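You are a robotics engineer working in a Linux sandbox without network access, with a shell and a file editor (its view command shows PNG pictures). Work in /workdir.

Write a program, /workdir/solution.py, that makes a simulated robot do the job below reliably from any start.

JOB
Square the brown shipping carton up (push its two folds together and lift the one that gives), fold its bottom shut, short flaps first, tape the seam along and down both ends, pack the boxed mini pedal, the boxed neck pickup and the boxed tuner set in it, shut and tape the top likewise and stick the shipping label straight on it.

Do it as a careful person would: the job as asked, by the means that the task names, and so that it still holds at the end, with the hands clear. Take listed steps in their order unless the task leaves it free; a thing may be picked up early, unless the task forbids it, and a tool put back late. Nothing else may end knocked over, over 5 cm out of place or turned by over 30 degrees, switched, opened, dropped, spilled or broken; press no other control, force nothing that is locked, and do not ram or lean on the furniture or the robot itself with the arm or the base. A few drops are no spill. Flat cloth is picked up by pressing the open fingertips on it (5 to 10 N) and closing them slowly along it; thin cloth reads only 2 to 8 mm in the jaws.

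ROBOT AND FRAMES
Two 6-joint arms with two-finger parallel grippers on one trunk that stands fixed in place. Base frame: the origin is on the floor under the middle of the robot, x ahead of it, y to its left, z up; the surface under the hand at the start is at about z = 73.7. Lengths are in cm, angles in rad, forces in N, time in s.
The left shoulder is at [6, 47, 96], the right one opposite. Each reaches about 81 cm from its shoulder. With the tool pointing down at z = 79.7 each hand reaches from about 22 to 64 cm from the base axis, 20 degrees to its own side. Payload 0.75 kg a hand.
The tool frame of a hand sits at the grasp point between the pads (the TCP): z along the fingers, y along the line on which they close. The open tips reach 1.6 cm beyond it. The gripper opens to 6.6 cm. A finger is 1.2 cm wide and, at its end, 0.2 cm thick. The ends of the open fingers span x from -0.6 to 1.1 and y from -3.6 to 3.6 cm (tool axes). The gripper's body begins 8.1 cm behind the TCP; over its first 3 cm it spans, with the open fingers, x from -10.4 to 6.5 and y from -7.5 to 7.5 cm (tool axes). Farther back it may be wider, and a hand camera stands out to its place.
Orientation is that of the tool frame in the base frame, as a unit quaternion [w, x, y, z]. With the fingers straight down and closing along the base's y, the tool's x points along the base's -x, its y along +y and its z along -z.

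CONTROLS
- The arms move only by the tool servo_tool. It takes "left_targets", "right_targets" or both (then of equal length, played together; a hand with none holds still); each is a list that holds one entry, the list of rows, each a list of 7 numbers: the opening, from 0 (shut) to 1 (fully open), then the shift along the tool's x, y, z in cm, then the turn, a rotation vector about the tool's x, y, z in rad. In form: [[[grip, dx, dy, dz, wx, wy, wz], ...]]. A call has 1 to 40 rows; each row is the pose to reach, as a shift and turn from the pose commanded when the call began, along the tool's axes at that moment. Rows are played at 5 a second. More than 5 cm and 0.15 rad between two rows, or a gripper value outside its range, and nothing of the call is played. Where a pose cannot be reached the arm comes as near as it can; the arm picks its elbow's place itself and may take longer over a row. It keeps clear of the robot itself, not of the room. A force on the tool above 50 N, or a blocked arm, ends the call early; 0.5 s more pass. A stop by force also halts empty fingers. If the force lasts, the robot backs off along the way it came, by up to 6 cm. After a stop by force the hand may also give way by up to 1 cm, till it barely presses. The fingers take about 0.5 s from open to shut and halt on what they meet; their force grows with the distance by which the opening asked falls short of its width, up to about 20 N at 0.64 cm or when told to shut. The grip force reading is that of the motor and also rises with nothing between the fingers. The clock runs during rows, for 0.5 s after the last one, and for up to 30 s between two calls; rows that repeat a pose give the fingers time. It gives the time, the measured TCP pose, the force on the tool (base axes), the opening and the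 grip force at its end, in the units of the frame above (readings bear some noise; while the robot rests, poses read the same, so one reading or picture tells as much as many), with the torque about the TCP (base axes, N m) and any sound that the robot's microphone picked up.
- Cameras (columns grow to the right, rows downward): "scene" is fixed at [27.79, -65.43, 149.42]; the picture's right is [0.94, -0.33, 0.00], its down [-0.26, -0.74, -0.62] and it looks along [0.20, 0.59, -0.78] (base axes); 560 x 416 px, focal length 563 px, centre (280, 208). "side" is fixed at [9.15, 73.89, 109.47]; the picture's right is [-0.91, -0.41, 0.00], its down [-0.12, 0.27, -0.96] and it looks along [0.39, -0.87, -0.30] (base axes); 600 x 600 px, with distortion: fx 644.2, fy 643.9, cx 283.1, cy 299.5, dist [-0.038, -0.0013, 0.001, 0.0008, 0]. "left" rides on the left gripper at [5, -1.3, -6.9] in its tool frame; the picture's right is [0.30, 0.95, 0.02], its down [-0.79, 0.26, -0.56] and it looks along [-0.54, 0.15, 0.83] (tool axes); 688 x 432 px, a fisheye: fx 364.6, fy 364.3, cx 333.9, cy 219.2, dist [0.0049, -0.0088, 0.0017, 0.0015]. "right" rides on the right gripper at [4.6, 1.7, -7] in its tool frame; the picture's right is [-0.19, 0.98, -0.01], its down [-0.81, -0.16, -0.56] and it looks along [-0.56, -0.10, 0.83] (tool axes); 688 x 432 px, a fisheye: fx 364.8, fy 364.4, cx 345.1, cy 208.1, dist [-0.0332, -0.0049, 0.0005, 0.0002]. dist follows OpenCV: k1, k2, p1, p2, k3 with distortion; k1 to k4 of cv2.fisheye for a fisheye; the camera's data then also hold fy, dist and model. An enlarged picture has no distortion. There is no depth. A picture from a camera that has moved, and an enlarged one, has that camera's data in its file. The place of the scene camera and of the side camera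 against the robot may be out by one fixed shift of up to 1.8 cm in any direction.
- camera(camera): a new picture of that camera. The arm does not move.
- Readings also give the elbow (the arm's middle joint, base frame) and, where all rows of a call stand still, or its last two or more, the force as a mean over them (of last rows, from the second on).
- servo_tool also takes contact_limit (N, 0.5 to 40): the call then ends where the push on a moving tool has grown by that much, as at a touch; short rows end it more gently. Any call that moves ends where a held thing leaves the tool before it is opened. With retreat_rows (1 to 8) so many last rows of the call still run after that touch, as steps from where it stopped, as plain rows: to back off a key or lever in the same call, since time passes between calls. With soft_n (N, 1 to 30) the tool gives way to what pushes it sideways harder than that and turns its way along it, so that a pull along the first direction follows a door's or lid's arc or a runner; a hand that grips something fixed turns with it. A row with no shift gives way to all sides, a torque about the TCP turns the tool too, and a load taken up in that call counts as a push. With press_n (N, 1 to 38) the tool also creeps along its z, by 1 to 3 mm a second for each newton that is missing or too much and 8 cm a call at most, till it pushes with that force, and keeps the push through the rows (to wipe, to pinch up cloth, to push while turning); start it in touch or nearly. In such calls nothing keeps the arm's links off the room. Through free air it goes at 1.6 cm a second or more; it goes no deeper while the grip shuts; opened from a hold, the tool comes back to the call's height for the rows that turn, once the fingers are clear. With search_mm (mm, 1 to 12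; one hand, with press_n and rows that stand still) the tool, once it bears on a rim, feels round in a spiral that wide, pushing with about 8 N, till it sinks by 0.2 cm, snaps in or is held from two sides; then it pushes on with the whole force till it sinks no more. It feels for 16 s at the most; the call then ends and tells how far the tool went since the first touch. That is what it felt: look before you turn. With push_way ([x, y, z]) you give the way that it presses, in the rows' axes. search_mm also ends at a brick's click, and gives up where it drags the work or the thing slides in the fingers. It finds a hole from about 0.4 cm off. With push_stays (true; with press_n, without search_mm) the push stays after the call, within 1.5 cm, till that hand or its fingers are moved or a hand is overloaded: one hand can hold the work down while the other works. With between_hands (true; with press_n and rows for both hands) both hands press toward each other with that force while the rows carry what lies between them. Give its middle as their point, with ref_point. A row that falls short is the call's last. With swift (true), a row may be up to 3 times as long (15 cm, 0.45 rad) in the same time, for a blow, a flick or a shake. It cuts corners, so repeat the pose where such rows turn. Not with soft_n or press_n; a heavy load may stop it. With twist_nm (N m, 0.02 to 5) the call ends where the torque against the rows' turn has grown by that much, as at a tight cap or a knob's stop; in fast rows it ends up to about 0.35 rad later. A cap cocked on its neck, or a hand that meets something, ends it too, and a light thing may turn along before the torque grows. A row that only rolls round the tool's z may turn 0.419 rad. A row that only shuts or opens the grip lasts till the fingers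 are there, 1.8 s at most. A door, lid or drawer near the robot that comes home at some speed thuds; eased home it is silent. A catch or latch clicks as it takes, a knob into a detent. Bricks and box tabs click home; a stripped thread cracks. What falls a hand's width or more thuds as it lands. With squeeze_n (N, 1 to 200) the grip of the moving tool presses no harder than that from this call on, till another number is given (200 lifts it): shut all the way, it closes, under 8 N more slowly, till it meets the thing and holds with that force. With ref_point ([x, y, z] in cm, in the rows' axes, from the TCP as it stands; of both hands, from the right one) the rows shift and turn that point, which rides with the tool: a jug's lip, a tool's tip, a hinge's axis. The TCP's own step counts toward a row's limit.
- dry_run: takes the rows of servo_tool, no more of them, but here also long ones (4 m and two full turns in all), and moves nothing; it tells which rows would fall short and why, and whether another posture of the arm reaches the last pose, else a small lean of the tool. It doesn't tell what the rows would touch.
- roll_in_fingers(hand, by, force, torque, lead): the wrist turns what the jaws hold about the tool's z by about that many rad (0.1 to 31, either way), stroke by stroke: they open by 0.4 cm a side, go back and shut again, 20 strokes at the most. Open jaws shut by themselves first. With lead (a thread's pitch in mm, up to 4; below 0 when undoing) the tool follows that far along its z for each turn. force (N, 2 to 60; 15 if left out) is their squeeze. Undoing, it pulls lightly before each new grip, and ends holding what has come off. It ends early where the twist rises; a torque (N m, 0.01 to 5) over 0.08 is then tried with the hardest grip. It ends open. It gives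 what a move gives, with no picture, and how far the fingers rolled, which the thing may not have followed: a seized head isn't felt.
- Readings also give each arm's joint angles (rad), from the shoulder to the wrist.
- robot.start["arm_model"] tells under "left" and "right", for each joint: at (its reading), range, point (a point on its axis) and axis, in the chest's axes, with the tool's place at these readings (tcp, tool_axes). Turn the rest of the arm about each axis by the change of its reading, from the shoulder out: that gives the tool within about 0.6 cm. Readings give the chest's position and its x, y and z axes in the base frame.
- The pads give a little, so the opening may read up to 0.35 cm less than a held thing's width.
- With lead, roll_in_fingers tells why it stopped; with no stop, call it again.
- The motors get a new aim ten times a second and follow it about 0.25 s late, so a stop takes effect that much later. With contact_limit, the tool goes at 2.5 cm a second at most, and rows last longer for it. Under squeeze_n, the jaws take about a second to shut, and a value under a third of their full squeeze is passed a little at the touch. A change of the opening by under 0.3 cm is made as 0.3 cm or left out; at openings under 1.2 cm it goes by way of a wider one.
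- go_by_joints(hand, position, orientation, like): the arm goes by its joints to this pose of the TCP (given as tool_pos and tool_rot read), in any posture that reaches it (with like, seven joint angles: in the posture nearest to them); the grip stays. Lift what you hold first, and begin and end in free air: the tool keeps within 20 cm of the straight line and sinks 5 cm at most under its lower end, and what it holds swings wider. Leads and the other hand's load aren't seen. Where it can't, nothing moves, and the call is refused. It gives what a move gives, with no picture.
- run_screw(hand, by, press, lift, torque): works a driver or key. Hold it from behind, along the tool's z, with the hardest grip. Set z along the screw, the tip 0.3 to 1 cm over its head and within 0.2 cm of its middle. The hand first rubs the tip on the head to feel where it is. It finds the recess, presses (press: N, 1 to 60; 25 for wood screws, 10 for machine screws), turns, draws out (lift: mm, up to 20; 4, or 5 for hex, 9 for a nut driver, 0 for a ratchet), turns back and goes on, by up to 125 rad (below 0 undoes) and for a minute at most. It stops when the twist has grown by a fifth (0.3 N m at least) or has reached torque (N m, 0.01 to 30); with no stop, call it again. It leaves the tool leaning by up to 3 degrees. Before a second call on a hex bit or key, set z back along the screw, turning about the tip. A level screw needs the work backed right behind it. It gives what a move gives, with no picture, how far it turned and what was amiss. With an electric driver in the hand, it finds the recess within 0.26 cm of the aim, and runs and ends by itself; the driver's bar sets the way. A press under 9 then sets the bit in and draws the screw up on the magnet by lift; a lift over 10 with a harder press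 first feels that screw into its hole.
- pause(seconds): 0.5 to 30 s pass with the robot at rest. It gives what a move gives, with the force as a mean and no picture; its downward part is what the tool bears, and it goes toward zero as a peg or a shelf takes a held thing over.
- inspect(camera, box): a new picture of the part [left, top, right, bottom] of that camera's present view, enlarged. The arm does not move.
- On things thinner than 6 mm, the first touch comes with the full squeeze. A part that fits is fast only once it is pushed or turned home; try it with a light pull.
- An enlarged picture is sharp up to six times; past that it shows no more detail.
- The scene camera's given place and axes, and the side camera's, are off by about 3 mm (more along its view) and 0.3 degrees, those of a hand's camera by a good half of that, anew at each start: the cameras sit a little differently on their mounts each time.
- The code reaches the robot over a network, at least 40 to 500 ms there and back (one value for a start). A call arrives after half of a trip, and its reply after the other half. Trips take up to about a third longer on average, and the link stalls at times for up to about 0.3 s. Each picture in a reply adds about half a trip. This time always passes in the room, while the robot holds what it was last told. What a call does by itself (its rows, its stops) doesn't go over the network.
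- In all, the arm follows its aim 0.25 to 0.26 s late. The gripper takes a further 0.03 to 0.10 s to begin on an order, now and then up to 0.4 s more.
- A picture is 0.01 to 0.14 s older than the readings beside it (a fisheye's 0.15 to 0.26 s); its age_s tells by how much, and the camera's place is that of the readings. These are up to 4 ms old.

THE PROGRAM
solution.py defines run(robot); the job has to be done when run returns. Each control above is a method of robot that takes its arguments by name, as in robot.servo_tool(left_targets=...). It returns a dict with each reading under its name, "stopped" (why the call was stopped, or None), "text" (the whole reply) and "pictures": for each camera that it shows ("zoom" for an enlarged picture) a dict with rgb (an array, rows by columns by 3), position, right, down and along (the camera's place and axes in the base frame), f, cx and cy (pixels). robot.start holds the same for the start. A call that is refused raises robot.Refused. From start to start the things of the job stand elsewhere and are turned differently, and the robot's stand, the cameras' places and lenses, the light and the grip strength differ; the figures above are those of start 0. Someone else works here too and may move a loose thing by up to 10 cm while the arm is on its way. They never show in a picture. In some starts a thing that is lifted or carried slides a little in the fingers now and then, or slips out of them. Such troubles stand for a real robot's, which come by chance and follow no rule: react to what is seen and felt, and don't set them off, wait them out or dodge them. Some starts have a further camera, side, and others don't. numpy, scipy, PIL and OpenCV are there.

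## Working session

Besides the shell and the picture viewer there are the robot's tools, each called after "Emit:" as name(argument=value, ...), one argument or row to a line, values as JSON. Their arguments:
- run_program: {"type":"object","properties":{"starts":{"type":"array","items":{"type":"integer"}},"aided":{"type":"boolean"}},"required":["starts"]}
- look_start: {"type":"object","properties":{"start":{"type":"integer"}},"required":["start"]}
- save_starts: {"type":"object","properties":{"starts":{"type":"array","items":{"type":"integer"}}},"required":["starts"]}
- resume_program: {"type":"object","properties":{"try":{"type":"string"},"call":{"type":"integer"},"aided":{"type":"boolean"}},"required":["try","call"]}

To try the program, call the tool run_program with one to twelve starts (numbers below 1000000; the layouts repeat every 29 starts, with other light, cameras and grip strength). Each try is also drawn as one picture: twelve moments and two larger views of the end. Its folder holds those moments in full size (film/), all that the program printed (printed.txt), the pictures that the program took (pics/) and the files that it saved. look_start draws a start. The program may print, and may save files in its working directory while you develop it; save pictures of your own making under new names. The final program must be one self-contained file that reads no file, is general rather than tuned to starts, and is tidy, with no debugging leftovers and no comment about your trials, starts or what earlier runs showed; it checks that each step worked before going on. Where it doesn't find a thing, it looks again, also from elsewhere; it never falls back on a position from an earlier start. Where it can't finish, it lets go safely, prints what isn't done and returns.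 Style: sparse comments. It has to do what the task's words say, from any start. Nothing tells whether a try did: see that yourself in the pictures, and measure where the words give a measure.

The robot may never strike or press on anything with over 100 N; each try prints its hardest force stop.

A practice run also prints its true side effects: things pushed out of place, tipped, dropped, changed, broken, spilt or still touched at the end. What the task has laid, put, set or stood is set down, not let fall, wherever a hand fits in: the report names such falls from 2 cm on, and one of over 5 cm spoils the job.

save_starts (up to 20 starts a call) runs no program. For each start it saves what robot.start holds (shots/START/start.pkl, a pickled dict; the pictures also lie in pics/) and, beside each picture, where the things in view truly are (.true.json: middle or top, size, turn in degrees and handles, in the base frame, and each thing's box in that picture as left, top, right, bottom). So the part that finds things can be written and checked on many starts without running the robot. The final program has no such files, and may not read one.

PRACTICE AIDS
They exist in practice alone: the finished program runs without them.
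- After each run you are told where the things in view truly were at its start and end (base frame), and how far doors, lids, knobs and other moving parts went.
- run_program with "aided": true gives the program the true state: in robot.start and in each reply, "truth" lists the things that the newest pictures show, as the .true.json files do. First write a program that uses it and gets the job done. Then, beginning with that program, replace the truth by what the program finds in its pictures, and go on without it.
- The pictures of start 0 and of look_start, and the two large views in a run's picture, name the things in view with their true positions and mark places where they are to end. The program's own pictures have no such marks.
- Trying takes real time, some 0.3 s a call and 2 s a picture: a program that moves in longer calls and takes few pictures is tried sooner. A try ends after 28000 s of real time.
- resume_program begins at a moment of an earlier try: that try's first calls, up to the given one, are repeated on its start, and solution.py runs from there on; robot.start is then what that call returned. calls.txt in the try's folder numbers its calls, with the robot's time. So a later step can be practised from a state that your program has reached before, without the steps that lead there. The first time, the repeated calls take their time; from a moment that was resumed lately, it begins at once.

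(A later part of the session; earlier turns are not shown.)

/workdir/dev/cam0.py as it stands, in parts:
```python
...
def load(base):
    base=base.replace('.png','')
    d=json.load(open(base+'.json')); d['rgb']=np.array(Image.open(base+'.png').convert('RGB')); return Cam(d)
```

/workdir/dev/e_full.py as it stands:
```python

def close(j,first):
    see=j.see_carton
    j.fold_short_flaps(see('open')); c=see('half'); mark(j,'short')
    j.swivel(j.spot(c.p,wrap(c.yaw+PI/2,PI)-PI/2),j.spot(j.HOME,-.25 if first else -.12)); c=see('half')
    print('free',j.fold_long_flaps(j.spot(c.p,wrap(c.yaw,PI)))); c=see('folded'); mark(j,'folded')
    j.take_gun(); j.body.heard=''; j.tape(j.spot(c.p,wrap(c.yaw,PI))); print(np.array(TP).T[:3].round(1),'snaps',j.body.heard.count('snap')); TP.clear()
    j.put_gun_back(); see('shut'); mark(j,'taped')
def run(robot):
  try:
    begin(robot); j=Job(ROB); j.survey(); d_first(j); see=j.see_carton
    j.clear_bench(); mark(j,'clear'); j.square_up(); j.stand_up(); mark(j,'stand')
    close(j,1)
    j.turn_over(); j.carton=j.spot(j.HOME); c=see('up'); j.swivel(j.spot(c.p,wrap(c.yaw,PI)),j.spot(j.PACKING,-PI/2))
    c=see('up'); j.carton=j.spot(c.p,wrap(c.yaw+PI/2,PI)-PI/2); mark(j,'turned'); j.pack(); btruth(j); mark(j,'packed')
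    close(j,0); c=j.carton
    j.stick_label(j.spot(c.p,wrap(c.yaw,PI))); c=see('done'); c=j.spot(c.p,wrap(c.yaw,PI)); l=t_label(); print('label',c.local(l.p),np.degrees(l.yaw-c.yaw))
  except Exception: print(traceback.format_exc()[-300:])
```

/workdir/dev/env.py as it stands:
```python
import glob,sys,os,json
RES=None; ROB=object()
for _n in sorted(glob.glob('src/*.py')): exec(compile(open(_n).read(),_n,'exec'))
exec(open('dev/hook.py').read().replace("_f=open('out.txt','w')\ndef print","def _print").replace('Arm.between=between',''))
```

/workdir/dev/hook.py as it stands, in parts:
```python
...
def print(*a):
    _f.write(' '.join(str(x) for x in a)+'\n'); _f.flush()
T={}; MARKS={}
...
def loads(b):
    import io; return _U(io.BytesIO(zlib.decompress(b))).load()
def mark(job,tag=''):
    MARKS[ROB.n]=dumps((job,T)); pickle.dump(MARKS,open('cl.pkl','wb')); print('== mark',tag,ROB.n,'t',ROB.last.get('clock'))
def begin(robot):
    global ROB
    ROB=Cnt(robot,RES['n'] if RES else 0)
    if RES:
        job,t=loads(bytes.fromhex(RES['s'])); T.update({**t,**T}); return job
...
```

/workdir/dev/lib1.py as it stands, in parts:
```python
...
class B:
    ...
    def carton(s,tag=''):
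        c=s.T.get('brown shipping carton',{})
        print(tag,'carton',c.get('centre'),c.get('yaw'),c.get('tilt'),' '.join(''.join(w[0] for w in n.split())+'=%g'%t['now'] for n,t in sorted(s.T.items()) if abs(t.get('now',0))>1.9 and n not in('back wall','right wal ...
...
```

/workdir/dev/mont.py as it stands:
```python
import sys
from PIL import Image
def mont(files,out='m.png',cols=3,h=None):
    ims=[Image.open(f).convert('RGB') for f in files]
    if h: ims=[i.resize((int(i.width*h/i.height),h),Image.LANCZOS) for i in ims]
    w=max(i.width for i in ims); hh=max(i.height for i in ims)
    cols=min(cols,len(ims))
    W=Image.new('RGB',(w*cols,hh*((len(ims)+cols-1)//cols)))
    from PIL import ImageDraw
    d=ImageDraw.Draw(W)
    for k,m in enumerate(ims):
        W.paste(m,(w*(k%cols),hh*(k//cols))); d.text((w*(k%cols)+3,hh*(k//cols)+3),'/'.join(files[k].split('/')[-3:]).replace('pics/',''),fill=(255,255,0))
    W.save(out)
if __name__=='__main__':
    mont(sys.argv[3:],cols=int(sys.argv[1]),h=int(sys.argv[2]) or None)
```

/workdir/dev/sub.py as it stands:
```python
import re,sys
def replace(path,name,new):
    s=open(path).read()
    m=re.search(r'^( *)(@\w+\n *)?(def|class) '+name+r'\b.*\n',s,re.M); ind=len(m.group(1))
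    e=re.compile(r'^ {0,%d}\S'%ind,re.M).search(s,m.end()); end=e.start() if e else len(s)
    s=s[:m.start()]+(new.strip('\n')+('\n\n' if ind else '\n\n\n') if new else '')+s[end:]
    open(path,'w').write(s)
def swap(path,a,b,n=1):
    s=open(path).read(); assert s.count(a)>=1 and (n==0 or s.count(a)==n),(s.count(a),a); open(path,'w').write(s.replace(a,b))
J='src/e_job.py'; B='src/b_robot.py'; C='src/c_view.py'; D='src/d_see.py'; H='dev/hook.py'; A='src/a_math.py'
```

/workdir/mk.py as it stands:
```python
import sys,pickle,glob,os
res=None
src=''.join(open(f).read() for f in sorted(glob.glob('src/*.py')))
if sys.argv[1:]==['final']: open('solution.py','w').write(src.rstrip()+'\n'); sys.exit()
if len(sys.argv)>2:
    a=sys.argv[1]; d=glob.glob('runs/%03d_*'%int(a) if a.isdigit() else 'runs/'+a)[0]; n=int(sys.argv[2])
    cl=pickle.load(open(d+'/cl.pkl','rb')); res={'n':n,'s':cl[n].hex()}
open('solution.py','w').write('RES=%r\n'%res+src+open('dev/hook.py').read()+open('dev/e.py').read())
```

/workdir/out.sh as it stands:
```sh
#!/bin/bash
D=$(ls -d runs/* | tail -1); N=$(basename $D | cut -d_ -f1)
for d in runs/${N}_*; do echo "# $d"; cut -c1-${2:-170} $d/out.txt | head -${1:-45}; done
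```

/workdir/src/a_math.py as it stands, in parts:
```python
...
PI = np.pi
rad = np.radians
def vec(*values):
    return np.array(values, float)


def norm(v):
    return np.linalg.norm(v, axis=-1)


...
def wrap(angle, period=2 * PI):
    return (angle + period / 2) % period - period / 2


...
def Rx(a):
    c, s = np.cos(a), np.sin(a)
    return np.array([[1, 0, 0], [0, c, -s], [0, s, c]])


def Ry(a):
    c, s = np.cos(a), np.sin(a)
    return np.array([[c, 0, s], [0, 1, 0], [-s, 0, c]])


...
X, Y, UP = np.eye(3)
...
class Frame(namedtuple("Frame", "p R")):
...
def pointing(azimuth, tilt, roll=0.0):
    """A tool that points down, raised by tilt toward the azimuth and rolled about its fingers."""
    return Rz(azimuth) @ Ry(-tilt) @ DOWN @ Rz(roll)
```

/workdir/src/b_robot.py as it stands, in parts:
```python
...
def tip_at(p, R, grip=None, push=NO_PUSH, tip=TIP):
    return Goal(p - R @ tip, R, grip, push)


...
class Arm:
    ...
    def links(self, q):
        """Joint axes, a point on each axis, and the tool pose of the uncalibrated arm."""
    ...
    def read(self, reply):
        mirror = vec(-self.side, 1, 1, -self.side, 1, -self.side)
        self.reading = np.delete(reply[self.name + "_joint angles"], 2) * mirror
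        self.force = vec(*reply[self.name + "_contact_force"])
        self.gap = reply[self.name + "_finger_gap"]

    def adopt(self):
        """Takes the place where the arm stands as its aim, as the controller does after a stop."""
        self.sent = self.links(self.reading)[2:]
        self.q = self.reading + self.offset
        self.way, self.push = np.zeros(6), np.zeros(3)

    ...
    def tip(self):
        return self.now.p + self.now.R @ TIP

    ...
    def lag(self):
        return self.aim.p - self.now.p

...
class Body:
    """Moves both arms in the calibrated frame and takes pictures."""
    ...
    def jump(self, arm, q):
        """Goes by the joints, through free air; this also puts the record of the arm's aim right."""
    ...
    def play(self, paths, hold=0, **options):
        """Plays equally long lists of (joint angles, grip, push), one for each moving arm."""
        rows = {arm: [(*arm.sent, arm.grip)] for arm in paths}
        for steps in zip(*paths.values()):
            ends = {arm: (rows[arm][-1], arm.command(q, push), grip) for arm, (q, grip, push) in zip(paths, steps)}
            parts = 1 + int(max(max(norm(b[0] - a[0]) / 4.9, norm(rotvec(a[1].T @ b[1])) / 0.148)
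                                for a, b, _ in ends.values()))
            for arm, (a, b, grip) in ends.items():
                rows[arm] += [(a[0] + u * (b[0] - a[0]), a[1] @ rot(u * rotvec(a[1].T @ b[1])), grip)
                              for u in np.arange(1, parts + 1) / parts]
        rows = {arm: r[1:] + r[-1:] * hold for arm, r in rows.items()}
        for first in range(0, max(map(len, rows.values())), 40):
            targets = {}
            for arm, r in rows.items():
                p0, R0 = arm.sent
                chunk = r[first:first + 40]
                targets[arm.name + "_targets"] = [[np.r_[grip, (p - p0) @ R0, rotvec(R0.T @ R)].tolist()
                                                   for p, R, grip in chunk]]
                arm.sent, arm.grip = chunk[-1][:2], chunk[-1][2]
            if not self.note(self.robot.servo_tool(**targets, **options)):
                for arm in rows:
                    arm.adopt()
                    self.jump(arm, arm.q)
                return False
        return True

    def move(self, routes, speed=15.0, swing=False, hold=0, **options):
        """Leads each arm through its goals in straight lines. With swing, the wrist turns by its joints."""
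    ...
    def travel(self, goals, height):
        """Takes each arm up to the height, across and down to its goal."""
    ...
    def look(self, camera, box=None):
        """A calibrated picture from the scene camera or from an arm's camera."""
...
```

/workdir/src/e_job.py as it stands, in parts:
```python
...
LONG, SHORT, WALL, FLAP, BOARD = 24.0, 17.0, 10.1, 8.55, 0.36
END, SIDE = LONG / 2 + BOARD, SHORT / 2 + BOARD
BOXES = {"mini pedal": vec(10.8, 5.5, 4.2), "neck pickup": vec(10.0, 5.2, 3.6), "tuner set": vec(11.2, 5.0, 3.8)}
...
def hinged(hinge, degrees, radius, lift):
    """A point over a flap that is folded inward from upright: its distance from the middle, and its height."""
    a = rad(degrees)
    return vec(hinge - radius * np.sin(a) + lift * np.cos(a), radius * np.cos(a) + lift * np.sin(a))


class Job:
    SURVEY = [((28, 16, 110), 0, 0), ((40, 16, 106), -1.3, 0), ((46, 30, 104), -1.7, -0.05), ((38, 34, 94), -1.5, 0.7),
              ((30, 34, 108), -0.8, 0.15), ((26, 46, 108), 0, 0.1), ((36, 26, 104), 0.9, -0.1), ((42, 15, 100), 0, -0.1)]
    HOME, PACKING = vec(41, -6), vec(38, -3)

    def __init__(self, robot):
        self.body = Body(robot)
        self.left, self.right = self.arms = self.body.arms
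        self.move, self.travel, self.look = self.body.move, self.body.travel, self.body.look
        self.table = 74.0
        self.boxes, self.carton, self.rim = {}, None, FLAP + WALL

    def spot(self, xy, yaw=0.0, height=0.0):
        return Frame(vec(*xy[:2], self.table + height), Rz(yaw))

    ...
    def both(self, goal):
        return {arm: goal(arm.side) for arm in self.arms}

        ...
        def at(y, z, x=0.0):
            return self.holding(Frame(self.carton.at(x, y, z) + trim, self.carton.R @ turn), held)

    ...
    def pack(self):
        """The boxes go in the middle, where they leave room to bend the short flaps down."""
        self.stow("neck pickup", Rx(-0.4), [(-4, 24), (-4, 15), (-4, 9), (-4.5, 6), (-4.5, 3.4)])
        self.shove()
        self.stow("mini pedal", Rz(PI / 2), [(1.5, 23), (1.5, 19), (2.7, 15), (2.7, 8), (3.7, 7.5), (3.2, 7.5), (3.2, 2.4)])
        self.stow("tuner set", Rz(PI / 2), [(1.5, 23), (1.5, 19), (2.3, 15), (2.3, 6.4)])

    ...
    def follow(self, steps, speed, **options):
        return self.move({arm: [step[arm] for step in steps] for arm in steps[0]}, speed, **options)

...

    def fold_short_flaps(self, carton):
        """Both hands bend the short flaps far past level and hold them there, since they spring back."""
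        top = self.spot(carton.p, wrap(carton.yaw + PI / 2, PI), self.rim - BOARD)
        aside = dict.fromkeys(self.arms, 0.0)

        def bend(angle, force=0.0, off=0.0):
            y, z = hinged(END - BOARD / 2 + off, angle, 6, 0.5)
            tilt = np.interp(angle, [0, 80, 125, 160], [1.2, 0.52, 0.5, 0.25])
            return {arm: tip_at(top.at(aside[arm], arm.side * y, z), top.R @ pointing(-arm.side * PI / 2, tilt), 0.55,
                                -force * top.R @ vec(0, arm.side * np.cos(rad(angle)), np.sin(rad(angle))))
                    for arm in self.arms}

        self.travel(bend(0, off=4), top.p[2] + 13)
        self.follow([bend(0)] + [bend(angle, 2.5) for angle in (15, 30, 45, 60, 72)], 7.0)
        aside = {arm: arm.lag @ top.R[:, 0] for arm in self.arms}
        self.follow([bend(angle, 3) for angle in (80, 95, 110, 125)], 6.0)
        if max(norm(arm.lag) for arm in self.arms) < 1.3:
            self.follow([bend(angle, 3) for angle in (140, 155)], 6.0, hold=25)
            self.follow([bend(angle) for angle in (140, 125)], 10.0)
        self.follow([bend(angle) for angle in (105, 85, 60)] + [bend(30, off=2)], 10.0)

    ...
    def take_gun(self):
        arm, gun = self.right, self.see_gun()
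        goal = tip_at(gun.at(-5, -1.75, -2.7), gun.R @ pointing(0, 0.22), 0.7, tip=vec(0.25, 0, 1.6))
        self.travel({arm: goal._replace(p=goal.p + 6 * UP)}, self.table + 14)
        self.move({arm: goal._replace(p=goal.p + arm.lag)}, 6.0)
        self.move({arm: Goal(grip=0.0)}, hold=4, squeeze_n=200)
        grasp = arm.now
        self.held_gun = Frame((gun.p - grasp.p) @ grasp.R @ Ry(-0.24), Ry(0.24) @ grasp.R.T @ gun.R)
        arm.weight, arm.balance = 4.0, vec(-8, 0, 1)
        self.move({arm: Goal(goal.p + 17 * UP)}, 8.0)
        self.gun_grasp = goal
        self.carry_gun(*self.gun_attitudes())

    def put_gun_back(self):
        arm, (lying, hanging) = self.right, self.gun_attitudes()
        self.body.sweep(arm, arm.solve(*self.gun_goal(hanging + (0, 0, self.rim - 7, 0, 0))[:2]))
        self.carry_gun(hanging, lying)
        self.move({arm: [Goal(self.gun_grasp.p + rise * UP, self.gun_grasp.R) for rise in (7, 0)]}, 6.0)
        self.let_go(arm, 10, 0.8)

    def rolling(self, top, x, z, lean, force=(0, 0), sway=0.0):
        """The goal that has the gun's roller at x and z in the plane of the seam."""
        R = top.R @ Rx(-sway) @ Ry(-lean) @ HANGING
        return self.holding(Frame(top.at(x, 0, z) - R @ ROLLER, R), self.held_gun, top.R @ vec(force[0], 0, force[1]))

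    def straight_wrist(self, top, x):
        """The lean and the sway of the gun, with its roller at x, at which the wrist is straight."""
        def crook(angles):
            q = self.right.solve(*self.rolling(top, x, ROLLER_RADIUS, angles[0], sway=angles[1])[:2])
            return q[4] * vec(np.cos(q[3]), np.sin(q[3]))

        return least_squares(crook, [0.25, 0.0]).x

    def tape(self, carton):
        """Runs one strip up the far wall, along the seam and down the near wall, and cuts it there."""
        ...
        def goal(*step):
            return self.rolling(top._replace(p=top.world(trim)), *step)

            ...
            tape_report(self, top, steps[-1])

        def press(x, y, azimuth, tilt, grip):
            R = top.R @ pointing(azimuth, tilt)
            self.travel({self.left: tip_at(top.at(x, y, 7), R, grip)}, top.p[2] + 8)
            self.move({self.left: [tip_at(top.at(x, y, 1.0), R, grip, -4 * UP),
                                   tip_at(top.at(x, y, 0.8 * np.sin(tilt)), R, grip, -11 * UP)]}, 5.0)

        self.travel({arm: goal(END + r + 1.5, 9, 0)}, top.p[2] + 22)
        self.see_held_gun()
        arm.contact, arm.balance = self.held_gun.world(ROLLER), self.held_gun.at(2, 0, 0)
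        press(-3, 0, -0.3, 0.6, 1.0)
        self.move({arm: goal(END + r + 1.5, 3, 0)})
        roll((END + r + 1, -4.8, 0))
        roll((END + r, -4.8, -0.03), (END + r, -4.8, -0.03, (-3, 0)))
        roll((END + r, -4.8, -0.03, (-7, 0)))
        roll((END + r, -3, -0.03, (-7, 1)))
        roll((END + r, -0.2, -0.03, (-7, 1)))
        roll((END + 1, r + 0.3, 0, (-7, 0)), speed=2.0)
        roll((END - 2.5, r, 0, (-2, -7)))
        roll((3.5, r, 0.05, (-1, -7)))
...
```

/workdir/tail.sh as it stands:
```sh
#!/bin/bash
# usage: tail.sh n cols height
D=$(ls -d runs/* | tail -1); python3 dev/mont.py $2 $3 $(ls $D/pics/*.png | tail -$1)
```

```bash
cd /workdir && cat >> dev/hook.py <<'E'
def fine(j,tag):
    j.look('scene'); c=T['brown shipping carton']; e=' bottom flap' if j.rim>15 else ' top flap'
    print(tag,c['centre'][:2],c['yaw'],'lw',T['left wall']['now'],[T[k+e]['now'] for k in('left','right','front','back')],*[a.lag.round(1) for a in j.arms])
E
cat > dev/e.py <<'E'

def run(robot):
  try:
    j=begin(robot); c=j.carton
    top=j.spot(c.p,wrap(c.yaw+PI/2,PI),j.rim-BOARD)
    def bend(angle,force=0.,off=0.):
        tilt=np.interp(angle,[0,60,125,160],[PI/2,.52,.5,.25]); y,z=hinged(END-BOARD/2+off,angle,6.3,np.interp(angle,[60,90],[.2,.5]))
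        return {arm:tip_at(top.at(0,arm.side*y,z),top.R@pointing(-arm.side*PI/2,tilt),.9,-force*top.R@vec(0,arm.side*np.cos(rad(angle)),np.sin(rad(angle)))) for arm in j.arms}
    j.travel(bend(0,off=4),top.p[2]+13)
    for a,F in((0,0),(2,1.5),(5,2.5),(10,2.5),(20,2.5),(30,2.5),(45,2.5),(60,2.5),(70,2.5),(80,3),(90,3),(100,3),(110,3),(125,3)):
        j.move(bend(a,F),5.); fine(j,a)
  except Exception: print(traceback.format_exc()[-300:])
E
python3 mk.py 076 116
```

```text
(no output)
```

Emit:
resume_program(
  try="076_start5",
  call=116,
  aided=true,
)

```text
start 5: the program ran to its end; ended at 224 s after 29 calls; force stops 0; side effects: ship box left bottom is still touched; ship box right bottom is still touched; picture: runs/078_start5/film.png
truly, at the start (base frame, cm): brown shipping carton middle [44.2, -4.5, 73.7], turned -84.0 degrees; boxed mini pedal middle [27.8, 12.7, 75.6], turned 100.0 degrees; brown shipping carton inside top [39.8, -5.0, 82.3], turned -84.0 degrees; boxed neck pickup middle [36.8, 19.0, 75.3], turned -87.0 degrees; boxed tuner set middle [44.1, 14.5, 75.4], turned -96.0 degrees; shipping label middle [58.5, 21.7, 81.0], turned -84.0 degrees; brown shipping carton front bottom flap middle [34.9, -5.5, 73.7], turned to 0.0 degrees (shut 90.0, open 0.0); brown shipping carton left bottom flap middle [34.9, -2.0, 74.3], turned to 0.0 degrees (shut 90.0, open 0.0); brown shipping carton back bottom flap middle [36.7, -22.4, 74.6], turned to 0.0 degrees (shut 90.0, open 0.0); brown shipping carton left wall middle [43.8, -1.0, 74.3], turned to 2.0 degrees (shut 90.0, open 0.0); brown shipping carton back wall middle [46.1, -21.4, 74.6], turned to 178.0 degrees (shut 90.0, open 0.0); brown shipping carton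 right bottom flap middle [37.5, -25.9, 74.0], turned to -0.0 degrees (shut 90.0, open 0.0); brown shipping carton right wall middle [46.4, -24.9, 74.0], turned to 2.0 degrees (shut 90.0, open 0.0); power lead middle [34.4, 37.5, 74.1]; brown shipping carton left top flap middle [52.8, 0.0, 74.3], turned to 0.0 degrees (shut 90.0, open 0.0); brown shipping carton front top flap middle [53.5, -3.5, 73.7], turned to 0.0 degrees (shut 90.0, open 0.0)
truly, at the end (base frame, cm): brown shipping carton middle [32.4, -6.3, 87.1], turned -88.0 degrees; boxed mini pedal middle [44.0, 28.2, 75.6], turned 134.0 degrees; brown shipping carton inside top [41.1, -6.0, 91.6], turned -88.0 degrees; boxed neck pickup middle [36.7, 19.0, 75.3], turned -87.0 degrees; boxed tuner set middle [48.0, 36.0, 75.4], turned 134.0 degrees; shipping label middle [58.5, 21.7, 81.0], turned -84.0 degrees; brown shipping carton left bottom flap middle [40.7, 2.7, 89.0], turned to 129.9 degrees (shut 90.0, open 0.0); brown shipping carton right bottom flap middle [41.5, -15.0, 89.1], turned to 129.1 degrees (shut 90.0, open 0.0); brown shipping carton left wall middle [40.7, 6.0, 87.1], turned to 89.1 degrees (shut 90.0, open 0.0); brown shipping carton right wall middle [41.5, -18.3, 87.1], turned to 89.1 degrees (shut 90.0, open 0.0); brown shipping carton back wall middle [49.8, -5.9, 87.1], turned to 90.9 degrees (shut 90.0, open 0.0); brown shipping carton left top flap middle [40.7, 6.0, 78.1], turned to -0.0 degrees (shut 90.0, open 0.0); brown shipping carton right top flap middle [41.5, -18.3, 78.1], turned to -0.0 degrees (shut 90.0, open 0.0); brown shipping carton front bottom flap middle [32.4, -6.3, 96.5], turned to 0.0 degrees (shut 90.0, open 0.0); brown shipping carton back bottom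 flap middle [49.8, -5.9, 96.5], turned to 0.0 degrees (shut 90.0, open 0.0); brown shipping carton front top flap middle [32.5, -6.3, 77.7], turned to 0.6 degrees (shut 90.0, open 0.0)
truly, parts that move: brown shipping carton front bottom flap turns from 90 (shut) to 0 (open) degrees: 0 at the start, 0 to 0 on the way, 0 at the end; brown shipping carton left bottom flap turns from 90 (shut) to 0 (open) degrees: 0 at the start, 0 to 129.9 on the way, 129.9 at the end; brown shipping carton back bottom flap turns from 90 (shut) to 0 (open) degrees: 0 at the start, 0 to 0 on the way, 0 at the end; brown shipping carton left wall turns from 90 (shut) to 0 (open) degrees: 2 at the start, 2 to 89.5 on the way, 89.1 at the end; brown shipping carton back wall turns from 90 (shut) to 0 (open) degrees: 178 at the start, 90.5 to 178 on the way, 90.9 at the end; brown shipping carton right bottom flap turns from 90 (shut) to 0 (open) degrees: -0 at the start, -0 to 129.1 on the way, 129.1 at the end; brown shipping carton right wall turns from 90 (shut) to 0 (open) degrees: 2 at the start, 2 to 89.5 on the way, 89.1 at the end; brown shipping carton left top flap turns from 90 (shut) to 0 (open) degrees: 0 at the start, 0 to 0 on the way, -0 at the end
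```

```bash
cd /workdir && ./out.sh 40 150
```

```text
# runs/078_start5
0 [32.4, -5.8] -89.0 lw 87.0 [0.7, 0.6, 0.0, 0.0] [-0.1 -0.1 -0.2] [-0.1  0.1 -0.1]
2 [32.3, -6.2] -88.0 lw 89.3 [2.7, 2.8, 0.0, 0.0] [0.1 0.2 0.1] [-0.  -0.1  0.1]
5 [32.3, -6.2] -88.0 lw 89.5 [5.5, 5.3, 0.0, 0.0] [0.  0.1 0.1] [-0.  -0.1  0.2]
10 [32.4, -6.2] -88.0 lw 89.5 [9.7, 9.7, 0.0, 0.0] [-0.   0.   0.1] [-0.1 -0.  -0. ]
20 [32.6, -6.2] -88.0 lw 89.5 [17.4, 17.2, 0.0, 0.0] [-0.4 -0.3  0.1] [-0.3  0.3  0. ]
30 [32.5, -6.2] -88.0 lw 89.4 [27.6, 27.4, 0.0, 0.0] [-0.5 -0.3  0. ] [-0.3  0.2 -0. ]
45 [32.5, -6.3] -88.0 lw 89.3 [41.9, 43.8, 0.0, 0.0] [-0.4 -0.3 -0.1] [-0.4  0.3 -0. ]
60 [32.4, -6.3] -88.0 lw 89.2 [57.2, 58.5, 0.0, 0.0] [-0.2 -0.3 -0.1] [-0.3  0.2 -0.1]
70 [32.4, -6.3] -88.0 lw 89.2 [67.3, 69.2, 0.0, 0.0] [-0.3 -0.2 -0.2] [-0.2  0.2 -0.1]
80 [32.4, -6.4] -88.0 lw 89.5 [77.3, 80.7, 0.0, 0.0] [-0.3 -0.1 -0.3] [-0.2  0.3  0. ]
90 [32.4, -6.4] -88.0 lw 89.4 [90.5, 93.3, 0.0, 0.0] [-0.3 -0.2 -0.1] [-0.2  0.3  0.1]
100 [32.4, -6.3] -88.0 lw 89.2 [104.0, 103.7, 0.0, 0.0] [-0.3 -0.3 -0.1] [-0.3  0.3  0. ]
110 [32.4, -6.3] -88.0 lw 89.1 [113.5, 113.4, 0.0, 0.0] [ 0.1  0.1 -0.1] [-0.  0.  0.]
125 [32.4, -6.3] -88.0 lw 89.1 [129.9, 129.0, 0.0, 0.0] [ 0.2  0.1 -0.1] [ 0.1 -0.1  0.1]
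```

```bash
cd /workdir && sed -n '168,176p' runs/075_start3/calls.txt | cut -c1-200; cat > /tmp/ed.py <<'E'
exec(open('dev/sub.py').read())
replace(J,'fold_short_flaps','''
    def fold_short_flaps(self, carton):
        """Bends the short flaps far past level, since they spring back; square fingertips keep the carton square."""
        top = self.spot(carton.p, wrap(carton.yaw + PI / 2, PI), self.rim - BOARD)

        def bend(angle, force=0.0, off=0.0):
            y, z = hinged(END - BOARD / 2 + off, angle, 6.3, np.interp(angle, [60, 90], [0.2, 0.5]))
            tilt = np.interp(angle, [0, 60, 125, 160], [PI / 2, 0.52, 0.5, 0.25])
            return self.both(lambda s: tip_at(top.at(0, s * y, z), top.R @ pointing(-s * PI / 2, tilt), 0.9,
                                              -force * top.R @ vec(0, s * np.cos(rad(angle)), np.sin(rad(angle)))))

        self.travel(bend(0, off=4), top.p[2] + 13)
        self.follow([bend(0), bend(2, 2)] + [bend(angle, 3.5) for angle in (10, 20, 30, 45, 60, 80, 95, 110)], 6.0)
        if max(norm(arm.lag) for arm in self.arms) < 1.3:
            self.follow([bend(angle, 3) for angle in (125, 140, 155)], 6.0, hold=25)
            self.follow([bend(angle) for angle in (140, 125)], 10.0)
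        self.follow([bend(angle) for angle in (105, 85, 60)] + [bend(30, off=2)], 10.0)
''')
E
python3 /tmp/ed.py; cat > dev/e.py <<'E'

def run(robot):
  try:
    j=begin(robot); c=j.carton; j.take_gun(); mark(j,'gun'); f=Body.play
    def play(s,*a,**k):
        r=f(s,*a,**k); a=s.right; n=a.now; print(ROB.n,n.p,'d',norm(n.p-20*n.R[:,2]-a.shoulder).round(1),a.reading,a.force,s.left.force); assert ROB.n<178
        return r
    Body.play=play
    j.tape(j.spot(c.p,wrap(c.yaw,PI)))
  except Exception: pass
E
python3 mk.py 075_start3 150
```

```text
168 323.1 s camera
169 323.5 s camera
170 325.9 s servo_tool
171 328.4 s servo_tool
172 329.6 s servo_tool
173 331.0 s servo_tool
174 332.0 s go_by_joints
175 332.3 s camera
176 334.8 s servo_tool
```

Emit:
resume_program(
  try="075_start3",
  call=150,
  aided=true,
)

```text
start 3: the program ran to its end; ended at 337 s after 29 calls; force stops 2, the hardest at 50 N; side effects: ship box back bottom is still touched; ship box front bottom is still touched; ship gun is still touched; picture: runs/079_start3/film.png
truly, at the start (base frame, cm): brown shipping carton middle [32.7, -7.9, 74.5], turned -90.0 degrees; boxed mini pedal middle [46.7, 23.7, 76.4], turned 76.0 degrees; brown shipping carton inside top [28.2, -7.9, 83.2], turned -90.0 degrees; boxed neck pickup middle [30.2, 18.5, 76.1], turned -103.0 degrees; boxed tuner set middle [38.3, 25.1, 76.2], turned -98.0 degrees; shipping label middle [59.7, 22.0, 81.8], turned -62.0 degrees; power plug middle [46.8, 33.1, 74.9], turned -111.0 degrees; power lead middle [36.9, 36.9, 74.6]; label feeder middle [62.0, 23.2, 78.1], turned -62.0 degrees; power plug middle [47.1, 40.7, 74.9], turned -71.0 degrees; brown shipping carton left bottom flap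 middle [23.7, -4.4, 75.2], turned to 0.0 degrees (shut 90.0, open 0.0); brown shipping carton left wall middle [32.7, -4.4, 75.2], turned to 2.0 degrees (shut 90.0, open 0.0); patch plug middle [43.7, 48.7, 75.0], turned -68.0 degrees; brown shipping carton front bottom flap middle [23.3, -7.9, 74.5], turned to 0.0 degrees (shut 90.0, open 0.0); patch lead middle [33.4, 46.7, 74.7]; brown shipping carton left top flap middle [41.7, -4.4, 75.2], turned to 0.0 degrees (shut 90.0, open 0.0)
truly, at the end (base frame, cm): brown shipping carton middle [38.7, -14.6, 88.0], turned -15.0 degrees; boxed mini pedal middle [46.7, 23.7, 76.4], turned 76.0 degrees; brown shipping carton inside top [41.0, -6.2, 92.4], turned -15.0 degrees; boxed neck pickup middle [52.3, 33.9, 76.1], turned 157.0 degrees; boxed tuner set middle [38.3, 25.1, 76.2], turned -98.0 degrees; shipping label middle [59.7, 22.0, 81.8], turned -62.0 degrees; brown shipping carton left bottom flap middle [33.7, -4.4, 92.6], turned to 89.9 degrees (shut 90.0, open 0.0); brown shipping carton front bottom flap middle [39.9, -10.5, 93.4], turned to 85.5 degrees (shut 90.0, open 0.0); brown shipping carton back bottom flap middle [42.8, -2.2, 93.3], turned to 86.5 degrees (shut 90.0, open 0.0); red tape gun middle [59.1, -9.6, 100.8], turned -27.0 degrees; brown shipping carton left wall middle [29.6, -3.1, 88.0], turned to 87.7 degrees (shut 90.0, open 0.0); brown shipping carton right bottom flap middle [49.0, -8.2, 92.6], turned to 89.9 degrees (shut 90.0, open 0.0); brown shipping carton back wall middle [43.9, 2.0, 88.0], turned to 92.3 degrees (shut 90.0, open 0.0); brown shipping carton right wall middle [53.1, -9.5, 88.0], turned to 87.7 degrees (shut 90.0, open 0.0); brown shipping carton left top flap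 middle [29.6, -3.1, 79.0], turned to -0.0 degrees (shut 90.0, open 0.0); brown shipping carton front top flap middle [38.8, -14.5, 78.6], turned to 1.7 degrees (shut 90.0, open 0.0)
truly, parts that move: brown shipping carton left bottom flap turns from 90 (shut) to 0 (open) degrees: 0 at the start, 0 to 150.8 on the way, 89.9 at the end; brown shipping carton left wall turns from 90 (shut) to 0 (open) degrees: 2 at the start, 2 to 135 on the way, 87.7 at the end; brown shipping carton front bottom flap turns from 90 (shut) to 0 (open) degrees: 0 at the start, -1.4 to 90.3 on the way, 85.5 at the end; brown shipping carton left top flap turns from 90 (shut) to 0 (open) degrees: 0 at the start, 0 to 0 on the way, -0 at the end; brown shipping carton back wall turns from 90 (shut) to 0 (open) degrees: 178 at the start, 45 to 178 on the way, 92.3 at the end; brown shipping carton back bottom flap turns from 90 (shut) to 0 (open) degrees: 0 at the start, -1.3 to 90.3 on the way, 86.5 at the end; brown shipping carton right wall turns from 90 (shut) to 0 (open) degrees: 2 at the start, 2 to 135 on the way, 87.7 at the end; brown shipping carton right bottom flap turns from 90 (shut) to 0 (open) degrees: -0 at the start, -0 to 150.9 on the way, 89.9 at the end
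```

```bash
cd /workdir && ./out.sh 40 170
```

```text
# runs/079_start3
== mark gun 159 t 307.1
160 [ 50.03 -34.02 115.  ] d 47.5 [-0.12  0.08  1.54  1.13  1.34  1.65] [ 3.5 -0.1 -9.9] [ 8.5 -5.6  5.8]
  CLIP 160 right 1.7 [0.38 0.73 0.31 0.83 1.33 2.35]
161 [ 58.06 -10.81 119.69] d 60.7 [0.37 0.73 0.34 0.86 1.31 2.35] [ 0.4  0.  -5.6] [ 9.6 -4.2  5.7]
163 [ 58.11 -10.81 119.81] d 60.7 [0.37 0.73 0.34 0.86 1.3  2.35] [ 7.8  3.3 -1.2] [-14.7   6.5  -5.9]
164 [ 58.11 -10.81 119.81] d 60.7 [0.37 0.73 0.34 0.86 1.3  2.35] [ 7.9  1.6 -1. ] [-14.3   5.8  -5.9]
166 [ 58.11 -10.81 119.81] d 60.7 [0.37 0.73 0.34 0.86 1.3  2.35] [ 8.8  3.8 -1.2] [ 10.2 -16.7   9.2]
167 [ 58.11 -10.81 119.81] d 60.7 [0.37 0.73 0.34 0.86 1.3  2.35] [ 8.1  2.8 -2.5] [ 10.7 -16.1   9.6]
held err [0.35 0.11 1.89]
170 [ 58.11 -10.81 119.81] d 60.7 [0.37 0.73 0.34 0.86 1.3  2.35] [ 8.1  2.1 -0.8] [-6.7 15.3 -4.1]
171 [ 58.11 -10.81 119.81] d 60.7 [0.37 0.73 0.34 0.86 1.3  2.35] [ 8.6  3.3 -0.7] [ 0.9 -1.5 15.2]
172 [ 58.75 -10.07 115.96] d 60.7 [0.39 0.78 0.33 0.77 1.32 2.35] [ 6.   2.6 -0.2] [-2.3  2.9 15.2]
  STOP 173 4 (right hand): the force on the tool passed its limit at 50 N (the re
174 [ 59.6   -9.93 111.07] d 59.9 [0.39 0.74 0.55 0.78 1.23 2.26] [-13.9  -5.4 -10.5] [-2.4  1.4  3. ]
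  STOP 176 4 (right hand): the force on the tool passed its limit at 50 N (the re
177 [ 59.72  -9.61 106.64] d 59.0 [0.4  0.73 0.69 0.81 1.16 2.2 ] [ 8.5  4.4 -1.5] [ 0.7 -2.8  3.9]
179 [ 57.35  -7.64 106.23] d 57.0 [0.44 0.64 0.91 0.88 1.02 2.11] [27.7  9.4 -0.3] [ 0.5 -1.6  4.3]
```

```bash
cd /workdir && cat > dev/fake.py <<'E'
exec(open('dev/env.py').read())
QS={'left':[],'right':[]}
def fplay(s,paths,hold=0,**o):
    for a,p in paths.items():
        for q,g,f in p: QS[a.name].append(q); a.q=q; a.grip=g; a.push=f; a.reading=q-a.offset
    return True
Body.play=fplay
def tape_report(*a): pass
def job(d,n):
    j,t=loads(pickle.load(open(glob.glob('runs/'+d+'*')[0]+'/cl.pkl','rb'))[n]); T.update(t); return j
def summary(j):
    o=[]
    for a in j.arms:
        q=np.array(QS[a.name]); QS[a.name].clear()
        if len(q):
            d=max(norm(a.links(x)[1][3]-a.shoulder) for x in q); m=np.minimum(q-a.LOW,a.HIGH-q).min(0)
            o.append('%s d=%.1f margin %.2f@J%d'%(a.name[0],d,m.min(),m.argmin()+1))
    return ' | '.join(o)
E
cat > /tmp/q.py <<'E'
exec(open('dev/fake.py').read())
Job.see_held_gun=lambda j:None
for rim in(18.65,10.34):
  for x,y,yaw in((41,-6,-.25),(39,-9,-.25),(41,-6,-.4),(40,-8,-.35),(40,-8,-.45),(40,-10,-.35),(41,-10,-.3)):
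    j=job('079',159); j.rim=rim; h=j.held_gun; R=Ry(.09); j.held_gun=Frame(R@h.p,R@h.R@Rx(-.06)); c=j.spot((x,y),yaw)
    top=j.spot(c.p,yaw,rim+BOARD); a=j.right
    d=[norm(g.p-20*g.R[:,2]-a.shoulder) for g in(j.rolling(top,14.6,-4.8,0),j.rolling(top,15,3,0))]
    j.tape(c); qe=a.q; j.put_gun_back(); print(rim,x,y,yaw,np.array(d),j.straight_wrist(top,-7),qe,summary(j))
E
python3 /tmp/q.py
```

```text
18.65 41 -6 -0.25 [56.55 60.3 ] [ 0.4  -0.22] [ 1.49 -0.11  1.71  2.15 -0.67  0.36] l d=57.3 margin 0.49@J2 | r d=60.5 margin 0.26@J3
18.65 39 -9 -0.25 [53.78 57.7 ] [ 0.4  -0.23] [ 1.55 -0.21  1.82  2.11 -0.72  0.41] l d=58.3 margin 0.48@J2 | r d=60.5 margin 0.26@J3
18.65 41 -6 -0.4 [53.39 57.29] [ 0.22 -0.26] [ 1.53  0.05  1.52  2.08 -0.84  0.46] l d=57.9 margin 0.36@J2 | r d=60.5 margin 0.27@J3
18.65 40 -8 -0.35 [52.88 56.83] [ 0.29 -0.25] [ 1.55 -0.07  1.67  2.07 -0.8   0.47] l d=58.3 margin 0.39@J2 | r d=60.0 margin 0.38@J5
18.65 40 -8 -0.45 [50.79 54.86] [ 0.17 -0.27] [ 1.56  0.04  1.54  2.04 -0.91  0.51] l d=58.8 margin 0.29@J2 | r d=58.2 margin 0.38@J5
18.65 40 -10 -0.35 [52.22 56.22] [ 0.31 -0.25] [ 1.54 -0.13  1.74  2.07 -0.79  0.47] l d=59.4 margin 0.34@J2 | r d=59.5 margin 0.38@J5
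18.65 41 -10 -0.3 [54.12 58.01] [ 0.39 -0.23] [ 1.5  -0.18  1.8   2.11 -0.71  0.41] l d=59.7 margin 0.36@J2 | r d=60.5 margin 0.26@J3
10.34 41 -6 -0.25 [53.86 56.64] [ 0.36 -0.06] [ 1.49 -0.06  1.94  1.78 -0.56  0.8 ] l d=55.8 margin 0.35@J2 | r d=59.0 margin 0.38@J5
10.34 39 -9 -0.25 [50.94 53.87] [ 0.36 -0.05] [ 1.55 -0.16  2.05  1.77 -0.61  0.84] l d=56.8 margin 0.34@J2 | r d=56.4 margin 0.38@J5
10.34 41 -6 -0.4 [50.52 53.43] [ 0.2  -0.11] [ 1.53  0.09  1.76  1.83 -0.74  0.81] l d=56.4 margin 0.23@J2 | r d=55.9 margin 0.38@J5
10.34 40 -8 -0.35 [49.99 52.94] [ 0.26 -0.09] [ 1.55 -0.02  1.9   1.79 -0.7   0.84] l d=56.8 margin 0.26@J2 | r d=55.5 margin 0.38@J5
10.34 40 -8 -0.45 [47.77 50.82] [ 0.15 -0.11] [ 1.56  0.08  1.77  1.82 -0.81  0.85] l d=57.4 margin 0.17@J2 | r d=53.5 margin 0.38@J5
10.34 40 -10 -0.35 [49.29 52.29] [ 0.28 -0.08] [ 1.54 -0.08  1.97  1.78 -0.7   0.86] l d=57.9 margin 0.21@J2 | r d=54.9 margin 0.38@J5
10.34 41 -10 -0.3 [51.29 54.2 ] [ 0.35 -0.06] [ 1.5  -0.13  2.03  1.77 -0.61  0.84] l d=58.2 margin 0.23@J2 | r d=56.7 margin 0.38@J5
```

```bash
cd /workdir && cat > dev/e.py <<'E'

def run(robot):
  try:
    j=begin(robot); f=Body.play; n0=ROB.n
    def play(s,*a,**k):
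        r=f(s,*a,**k); a=s.left; print(ROB.n,a.tip-j.table*UP,a.lag,a.force,a.gap,a.q); assert ROB.n<n0+12
        if a.tip[2]<j.table+6: j.look(a); j.look('scene')
        return r
    Body.play=play
    j.pack()
  except Exception: pass
E
python3 mk.py 075_start8 285
```

```text
(no output)
```

Emit:
resume_program(
  try="075_start8",
  call=285,
  aided=true,
)

```text
start 8: the program ran to its end; ended at 466 s after 12 calls; force stops 1, the hardest at 50 N; side effects: none; picture: runs/080_start8/film.png
truly, at the start (base frame, cm): brown shipping carton middle [47.6, -3.3, 74.4], turned -81.0 degrees; boxed mini pedal middle [52.1, 23.0, 76.3], turned 90.0 degrees; brown shipping carton inside top [43.2, -4.0, 83.1], turned -81.0 degrees; boxed neck pickup middle [34.0, 18.7, 76.0], turned 83.0 degrees; boxed tuner set middle [42.0, 21.9, 76.1], turned -90.0 degrees; shipping label middle [61.6, 31.5, 81.7], turned -68.0 degrees; power plug middle [45.6, 38.4, 74.8], turned -68.0 degrees; power lead middle [39.7, 41.4, 74.5]; brown shipping carton front bottom flap middle [38.3, -4.8, 74.4], turned to 0.0 degrees (shut 90.0, open 0.0); brown shipping carton left bottom flap middle [38.1, -1.2, 75.1], turned to 0.0 degrees (shut 90.0, open 0.0); label feeder middle [64.0, 32.5, 78.0], turned -68.0 degrees; power plug middle [52.2, 48.1, 74.8], turned -67.0 degrees; brown shipping carton back bottom flap middle [41.0, -21.5, 75.4], turned to 0.0 degrees (shut 90.0, open 0.0); patch plug middle [43.2, 53.8, 74.9], turned -100.0 degrees; brown shipping carton left wall middle [47.0, 0.2, 75.1], turned to 2.0 degrees (shut 90.0, open 0.0); brown shipping carton right bottom flap middle [41.9, -25.0, 74.7], turned to -0.0 degrees (shut 90.0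, open 0.0)
truly, at the end (base frame, cm): brown shipping carton middle [29.0, -3.4, 79.4], turned 90.0 degrees; boxed mini pedal middle [52.1, 23.0, 76.3], turned 90.0 degrees; brown shipping carton inside top [37.8, -3.3, 75.3], turned 90.0 degrees; boxed neck pickup middle [34.0, 18.7, 76.0], turned 83.0 degrees; boxed tuner set middle [42.0, 21.9, 76.1], turned -90.0 degrees; shipping label middle [61.6, 31.5, 81.7], turned -68.0 degrees; brown shipping carton right top flap middle [37.2, 9.2, 88.7], turned to 0.1 degrees (shut 90.0, open 0.0); brown shipping carton right wall middle [37.5, 9.2, 79.7], turned to 87.8 degrees (shut 90.0, open 0.0); brown shipping carton right bottom flap middle [37.9, 4.9, 75.0], turned to 89.7 degrees (shut 90.0, open 0.0); brown shipping carton front top flap middle [28.6, -3.4, 88.8], turned to -0.3 degrees (shut 90.0, open 0.0); brown shipping carton back top flap middle [45.9, -2.6, 89.4], turned to 1.0 degrees (shut 90.0, open 0.0); power plug middle [45.6, 38.4, 74.8], turned -68.0 degrees; power lead middle [39.7, 41.4, 74.5]; brown shipping carton back wall middle [46.3, -2.6, 80.0], turned to 92.2 degrees (shut 90.0, open 0.0); brown shipping carton front bottom flap middle [33.4, -3.3, 74.4], turned to 88.3 degrees (shut 90.0, open 0.0); brown shipping carton back bottom flap middle [42.1, -2.6, 74.7], turned to 88.1 degrees (shut 90.0, open 0.0)
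truly, parts that move: brown shipping carton front bottom flap turns from 90 (shut) to 0 (open) degrees: 0 at the start, -1.5 to 90.3 on the way, 88.3 at the end; brown shipping carton left bottom flap turns from 90 (shut) to 0 (open) degrees: 0 at the start, 0 to 152 on the way, 89.7 at the end; brown shipping carton back bottom flap turns from 90 (shut) to 0 (open) degrees: 0 at the start, -1.4 to 90.3 on the way, 88.1 at the end; brown shipping carton left wall turns from 90 (shut) to 0 (open) degrees: 2 at the start, 2 to 135 on the way, 87.8 at the end; brown shipping carton right bottom flap turns from 90 (shut) to 0 (open) degrees: -0 at the start, -0 to 151 on the way, 89.7 at the end; brown shipping carton back wall turns from 90 (shut) to 0 (open) degrees: 178 at the start, 45 to 178 on the way, 92.2 at the end; brown shipping carton right wall turns from 90 (shut) to 0 (open) degrees: 2 at the start, 2 to 135 on the way, 87.8 at the end; brown shipping carton back top flap turns from 90 (shut) to 0 (open) degrees: 0 at the start, -1.4 to 1.3 on the way, 1 at the end
```

```bash
cd /workdir && ./out.sh 40 170; ./tail.sh 4 4 260
```

```text
# runs/080_start8
286 [32.78 19.7  17.25] [-0.63  0.86 -1.35] [ 1.4 -1.4  5.1] 6.59 [-0.8   0.18  1.82 -0.    1.19 -0.01]
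287 [32.78 19.7  17.25] [-0.63  0.86 -1.35] [ 0.5 -1.1  4.6] 6.59 [-0.8   0.18  1.82 -0.    1.19 -0.01]
289 [35.3  17.98  7.93] [-1.19  1.15 -1.7 ] [ 1.4 -0.6  4.2] 6.59 [-0.58  0.32  2.1  -0.68  0.64  1.64]
290 [34.05 18.87  4.29] [-1.13  1.41 -1.46] [ 2.2 -1.2  3.7] 6.59 [-0.57  0.38  2.17 -0.81  0.55  1.81]
293 [34.02 18.87  4.22] [-1.1   1.41 -1.39] [ 2.2 -1.1  4.6] 6.59 [-0.57  0.38  2.17 -0.81  0.55  1.81]
296 [33.79 19.28 12.35] [-0.88  1.   -1.52] [-1.4  0.5 -6.8] 6.59 [-0.57  0.17  2.13 -0.59  0.74  1.54]
297 [33.67 19.36 14.12] [-0.77  0.92 -1.55] [ 1.2 -0.6 -6.6] 6.59 [-0.57  0.13  2.11 -0.55  0.79  1.49]
```

View /workdir/m.png

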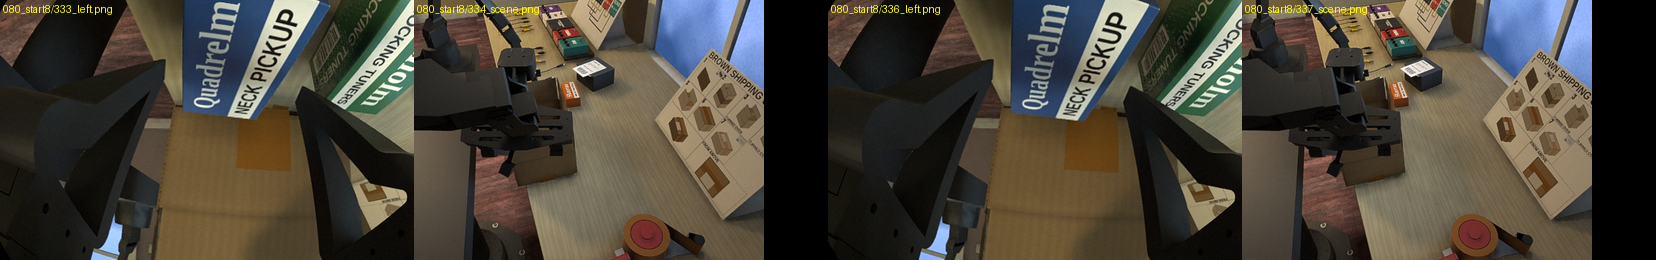

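```bash
cd /workdir && cat > /tmp/ed.py <<'E'
exec(open('dev/sub.py').read())
swap(B,'''                for arm in rows:
                    arm.adopt()
                    self.jump(arm, arm.q)
                return False
        return True
''','''                self.recover(rows)
                return False
        return True

    def recover(self, stopped):
        """A stop makes the controller drop both arms' aims; an arm that was only pressing presses on."""
        pressing = {arm: [(arm.q, arm.grip, arm.push)] for arm in self.arms if arm not in stopped and arm.push.any()}
        for arm in self.arms:
            arm.adopt()
            self.jump(arm, arm.q)
        if pressing:
            self.play(pressing)
''')
swap(J,'Ry(-0.24), Ry(0.24)','Ry(-0.33), Ry(0.33)')
swap(J,'goal(END + r + 1.5, 9, 0)','goal(6, 9, 0)')
swap(J,'self.move({arm: goal(END + r + 1.5, 3, 0)})','self.move({arm: [goal(END, 3.5, 0), goal(END + r + 1.5, 1.5, 0)]}, 8.0)')
swap(J,'HOME, PACKING = vec(41, -6), vec(38, -3)','HOME, PACKING, TAPING_YAW = vec(41, -6), vec(38, -3), -0.42')
swap('dev/e_full.py','-.25 if first else -.12','j.TAPING_YAW')
E
python3 /tmp/ed.py; cat > dev/e.py <<'E'

def run(robot):
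  try:
    j=begin(robot); f=Body.play; n0=ROB.n
    def play(s,*a,**k):
        r=f(s,*a,**k); a=s.left; j.look('scene'); c=T['brown shipping carton']; print(ROB.n,(a.tip-j.table*UP).round(1),a.lag.round(1),a.gap,c['centre'][:2],c['yaw'],[T['boxed '+n]['tilt'] for n in BOXES],j.right.tip.round())
        assert abs(c['yaw']-90)<15
        return r
    Body.play=play
    j.pack()
  except Exception: pass
E
python3 mk.py 075_start9 277
```

```text
(no output)
```

Emit:
resume_program(
  try="075_start9",
  call=277,
  aided=true,
)

```text
start 9: the program ran to its end; ended at 587 s after 46 calls; force stops 0; side effects: ship box right top is still touched; ship box back top is still touched; picture: runs/081_start9/film.png
truly, at the start (base frame, cm): brown shipping carton middle [43.3, -12.0, 74.6], turned -93.0 degrees; boxed mini pedal middle [49.6, 19.8, 76.5], turned -105.0 degrees; brown shipping carton inside top [38.9, -11.8, 83.3], turned -93.0 degrees; boxed neck pickup middle [33.3, 21.6, 76.2], turned 2.0 degrees; boxed tuner set middle [33.4, 6.3, 76.3], turned -88.0 degrees; shipping label middle [61.5, 11.6, 81.9], turned -93.0 degrees; brown shipping carton left bottom flap middle [34.5, -8.1, 75.3], turned to 0.0 degrees (shut 90.0, open 0.0); brown shipping carton front bottom flap middle [33.9, -11.6, 74.6], turned to 0.0 degrees (shut 90.0, open 0.0); brown shipping carton left wall middle [43.5, -8.5, 75.3], turned to 2.0 degrees (shut 90.0, open 0.0); brown shipping carton back bottom flap middle [33.1, -28.6, 75.6], turned to 0.0 degrees (shut 90.0, open 0.0); brown shipping carton left top flap middle [52.5, -9.0, 75.3], turned to 0.0 degrees (shut 90.0, open 0.0); brown shipping carton back wall middle [42.5, -29.0, 75.6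], turned to 178.0 degrees (shut 90.0, open 0.0); brown shipping carton front top flap middle [52.7, -12.5, 74.6], turned to 0.0 degrees (shut 90.0, open 0.0); brown shipping carton right bottom flap middle [33.3, -32.1, 74.9], turned to -0.0 degrees (shut 90.0, open 0.0); brown shipping carton right wall middle [42.3, -32.5, 74.9], turned to 2.0 degrees (shut 90.0, open 0.0); patch lead middle [42.8, 55.9, 74.8]
truly, at the end (base frame, cm): brown shipping carton middle [35.8, 31.9, 87.5], turned 4.0 degrees; boxed mini pedal middle [52.9, 26.3, 76.5], turned -110.0 degrees; brown shipping carton inside top [35.0, 22.2, 86.9], turned 4.0 degrees; boxed neck pickup middle [37.3, 28.4, 80.3], turned 10.0 degrees; boxed tuner set middle [54.1, 34.2, 76.3], turned -20.0 degrees; shipping label middle [61.5, 11.6, 81.9], turned -93.0 degrees; brown shipping carton right top flap middle [51.5, 27.6, 79.8], turned to -8.1 degrees (shut 90.0, open 0.0); brown shipping carton right wall middle [43.7, 24.2, 77.0], turned to 87.8 degrees (shut 90.0, open 0.0); brown shipping carton back top flap middle [50.1, 19.1, 92.5], turned to -1.6 degrees (shut 90.0, open 0.0); power plug middle [45.9, 34.2, 75.0], turned -69.0 degrees; brown shipping carton front top flap middle [43.8, 35.4, 91.0], turned to -0.5 degrees (shut 90.0, open 0.0); power plug middle [45.6, 37.6, 75.0], turned -100.0 degrees; brown shipping carton right bottom flap middle [38.1, 22.2, 79.3], turned to 89.9 degrees (shut 90.0, open 0.0); brown shipping carton back wall middle [42.1, 15.8, 89.0], turned to 92.2 degrees (shut 90.0, open 0.0); brown shipping carton back bottom flap middle [36.3, 18.0, 86.6], turned to 90.1 degrees (shut 90.0, open 0.0); label feeder middle [64.1, 11.5, 78.2], turned -93.0 degrees
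truly, parts that move: brown shipping carton left bottom flap turns from 90 (shut) to 0 (open) degrees: 0 at the start, 0 to 150.4 on the way, 89.9 at the end; brown shipping carton front bottom flap turns from 90 (shut) to 0 (open) degrees: 0 at the start, -0.8 to 90.3 on the way, 90.1 at the end; brown shipping carton left wall turns from 90 (shut) to 0 (open) degrees: 2 at the start, 2 to 135 on the way, 87.8 at the end; brown shipping carton back bottom flap turns from 90 (shut) to 0 (open) degrees: 0 at the start, 0 to 90.3 on the way, 90.1 at the end; brown shipping carton left top flap turns from 90 (shut) to 0 (open) degrees: 0 at the start, 0 to 0.7 on the way, 0.7 at the end; brown shipping carton back wall turns from 90 (shut) to 0 (open) degrees: 178 at the start, 45 to 178 on the way, 92.2 at the end; brown shipping carton front top flap turns from 90 (shut) to 0 (open) degrees: 0 at the start, -0.6 to 3.3 on the way, -0.5 at the end; brown shipping carton right bottom flap turns from 90 (shut) to 0 (open) degrees: -0 at the start, -0 to 149.8 on the way, 89.9 at the end
```

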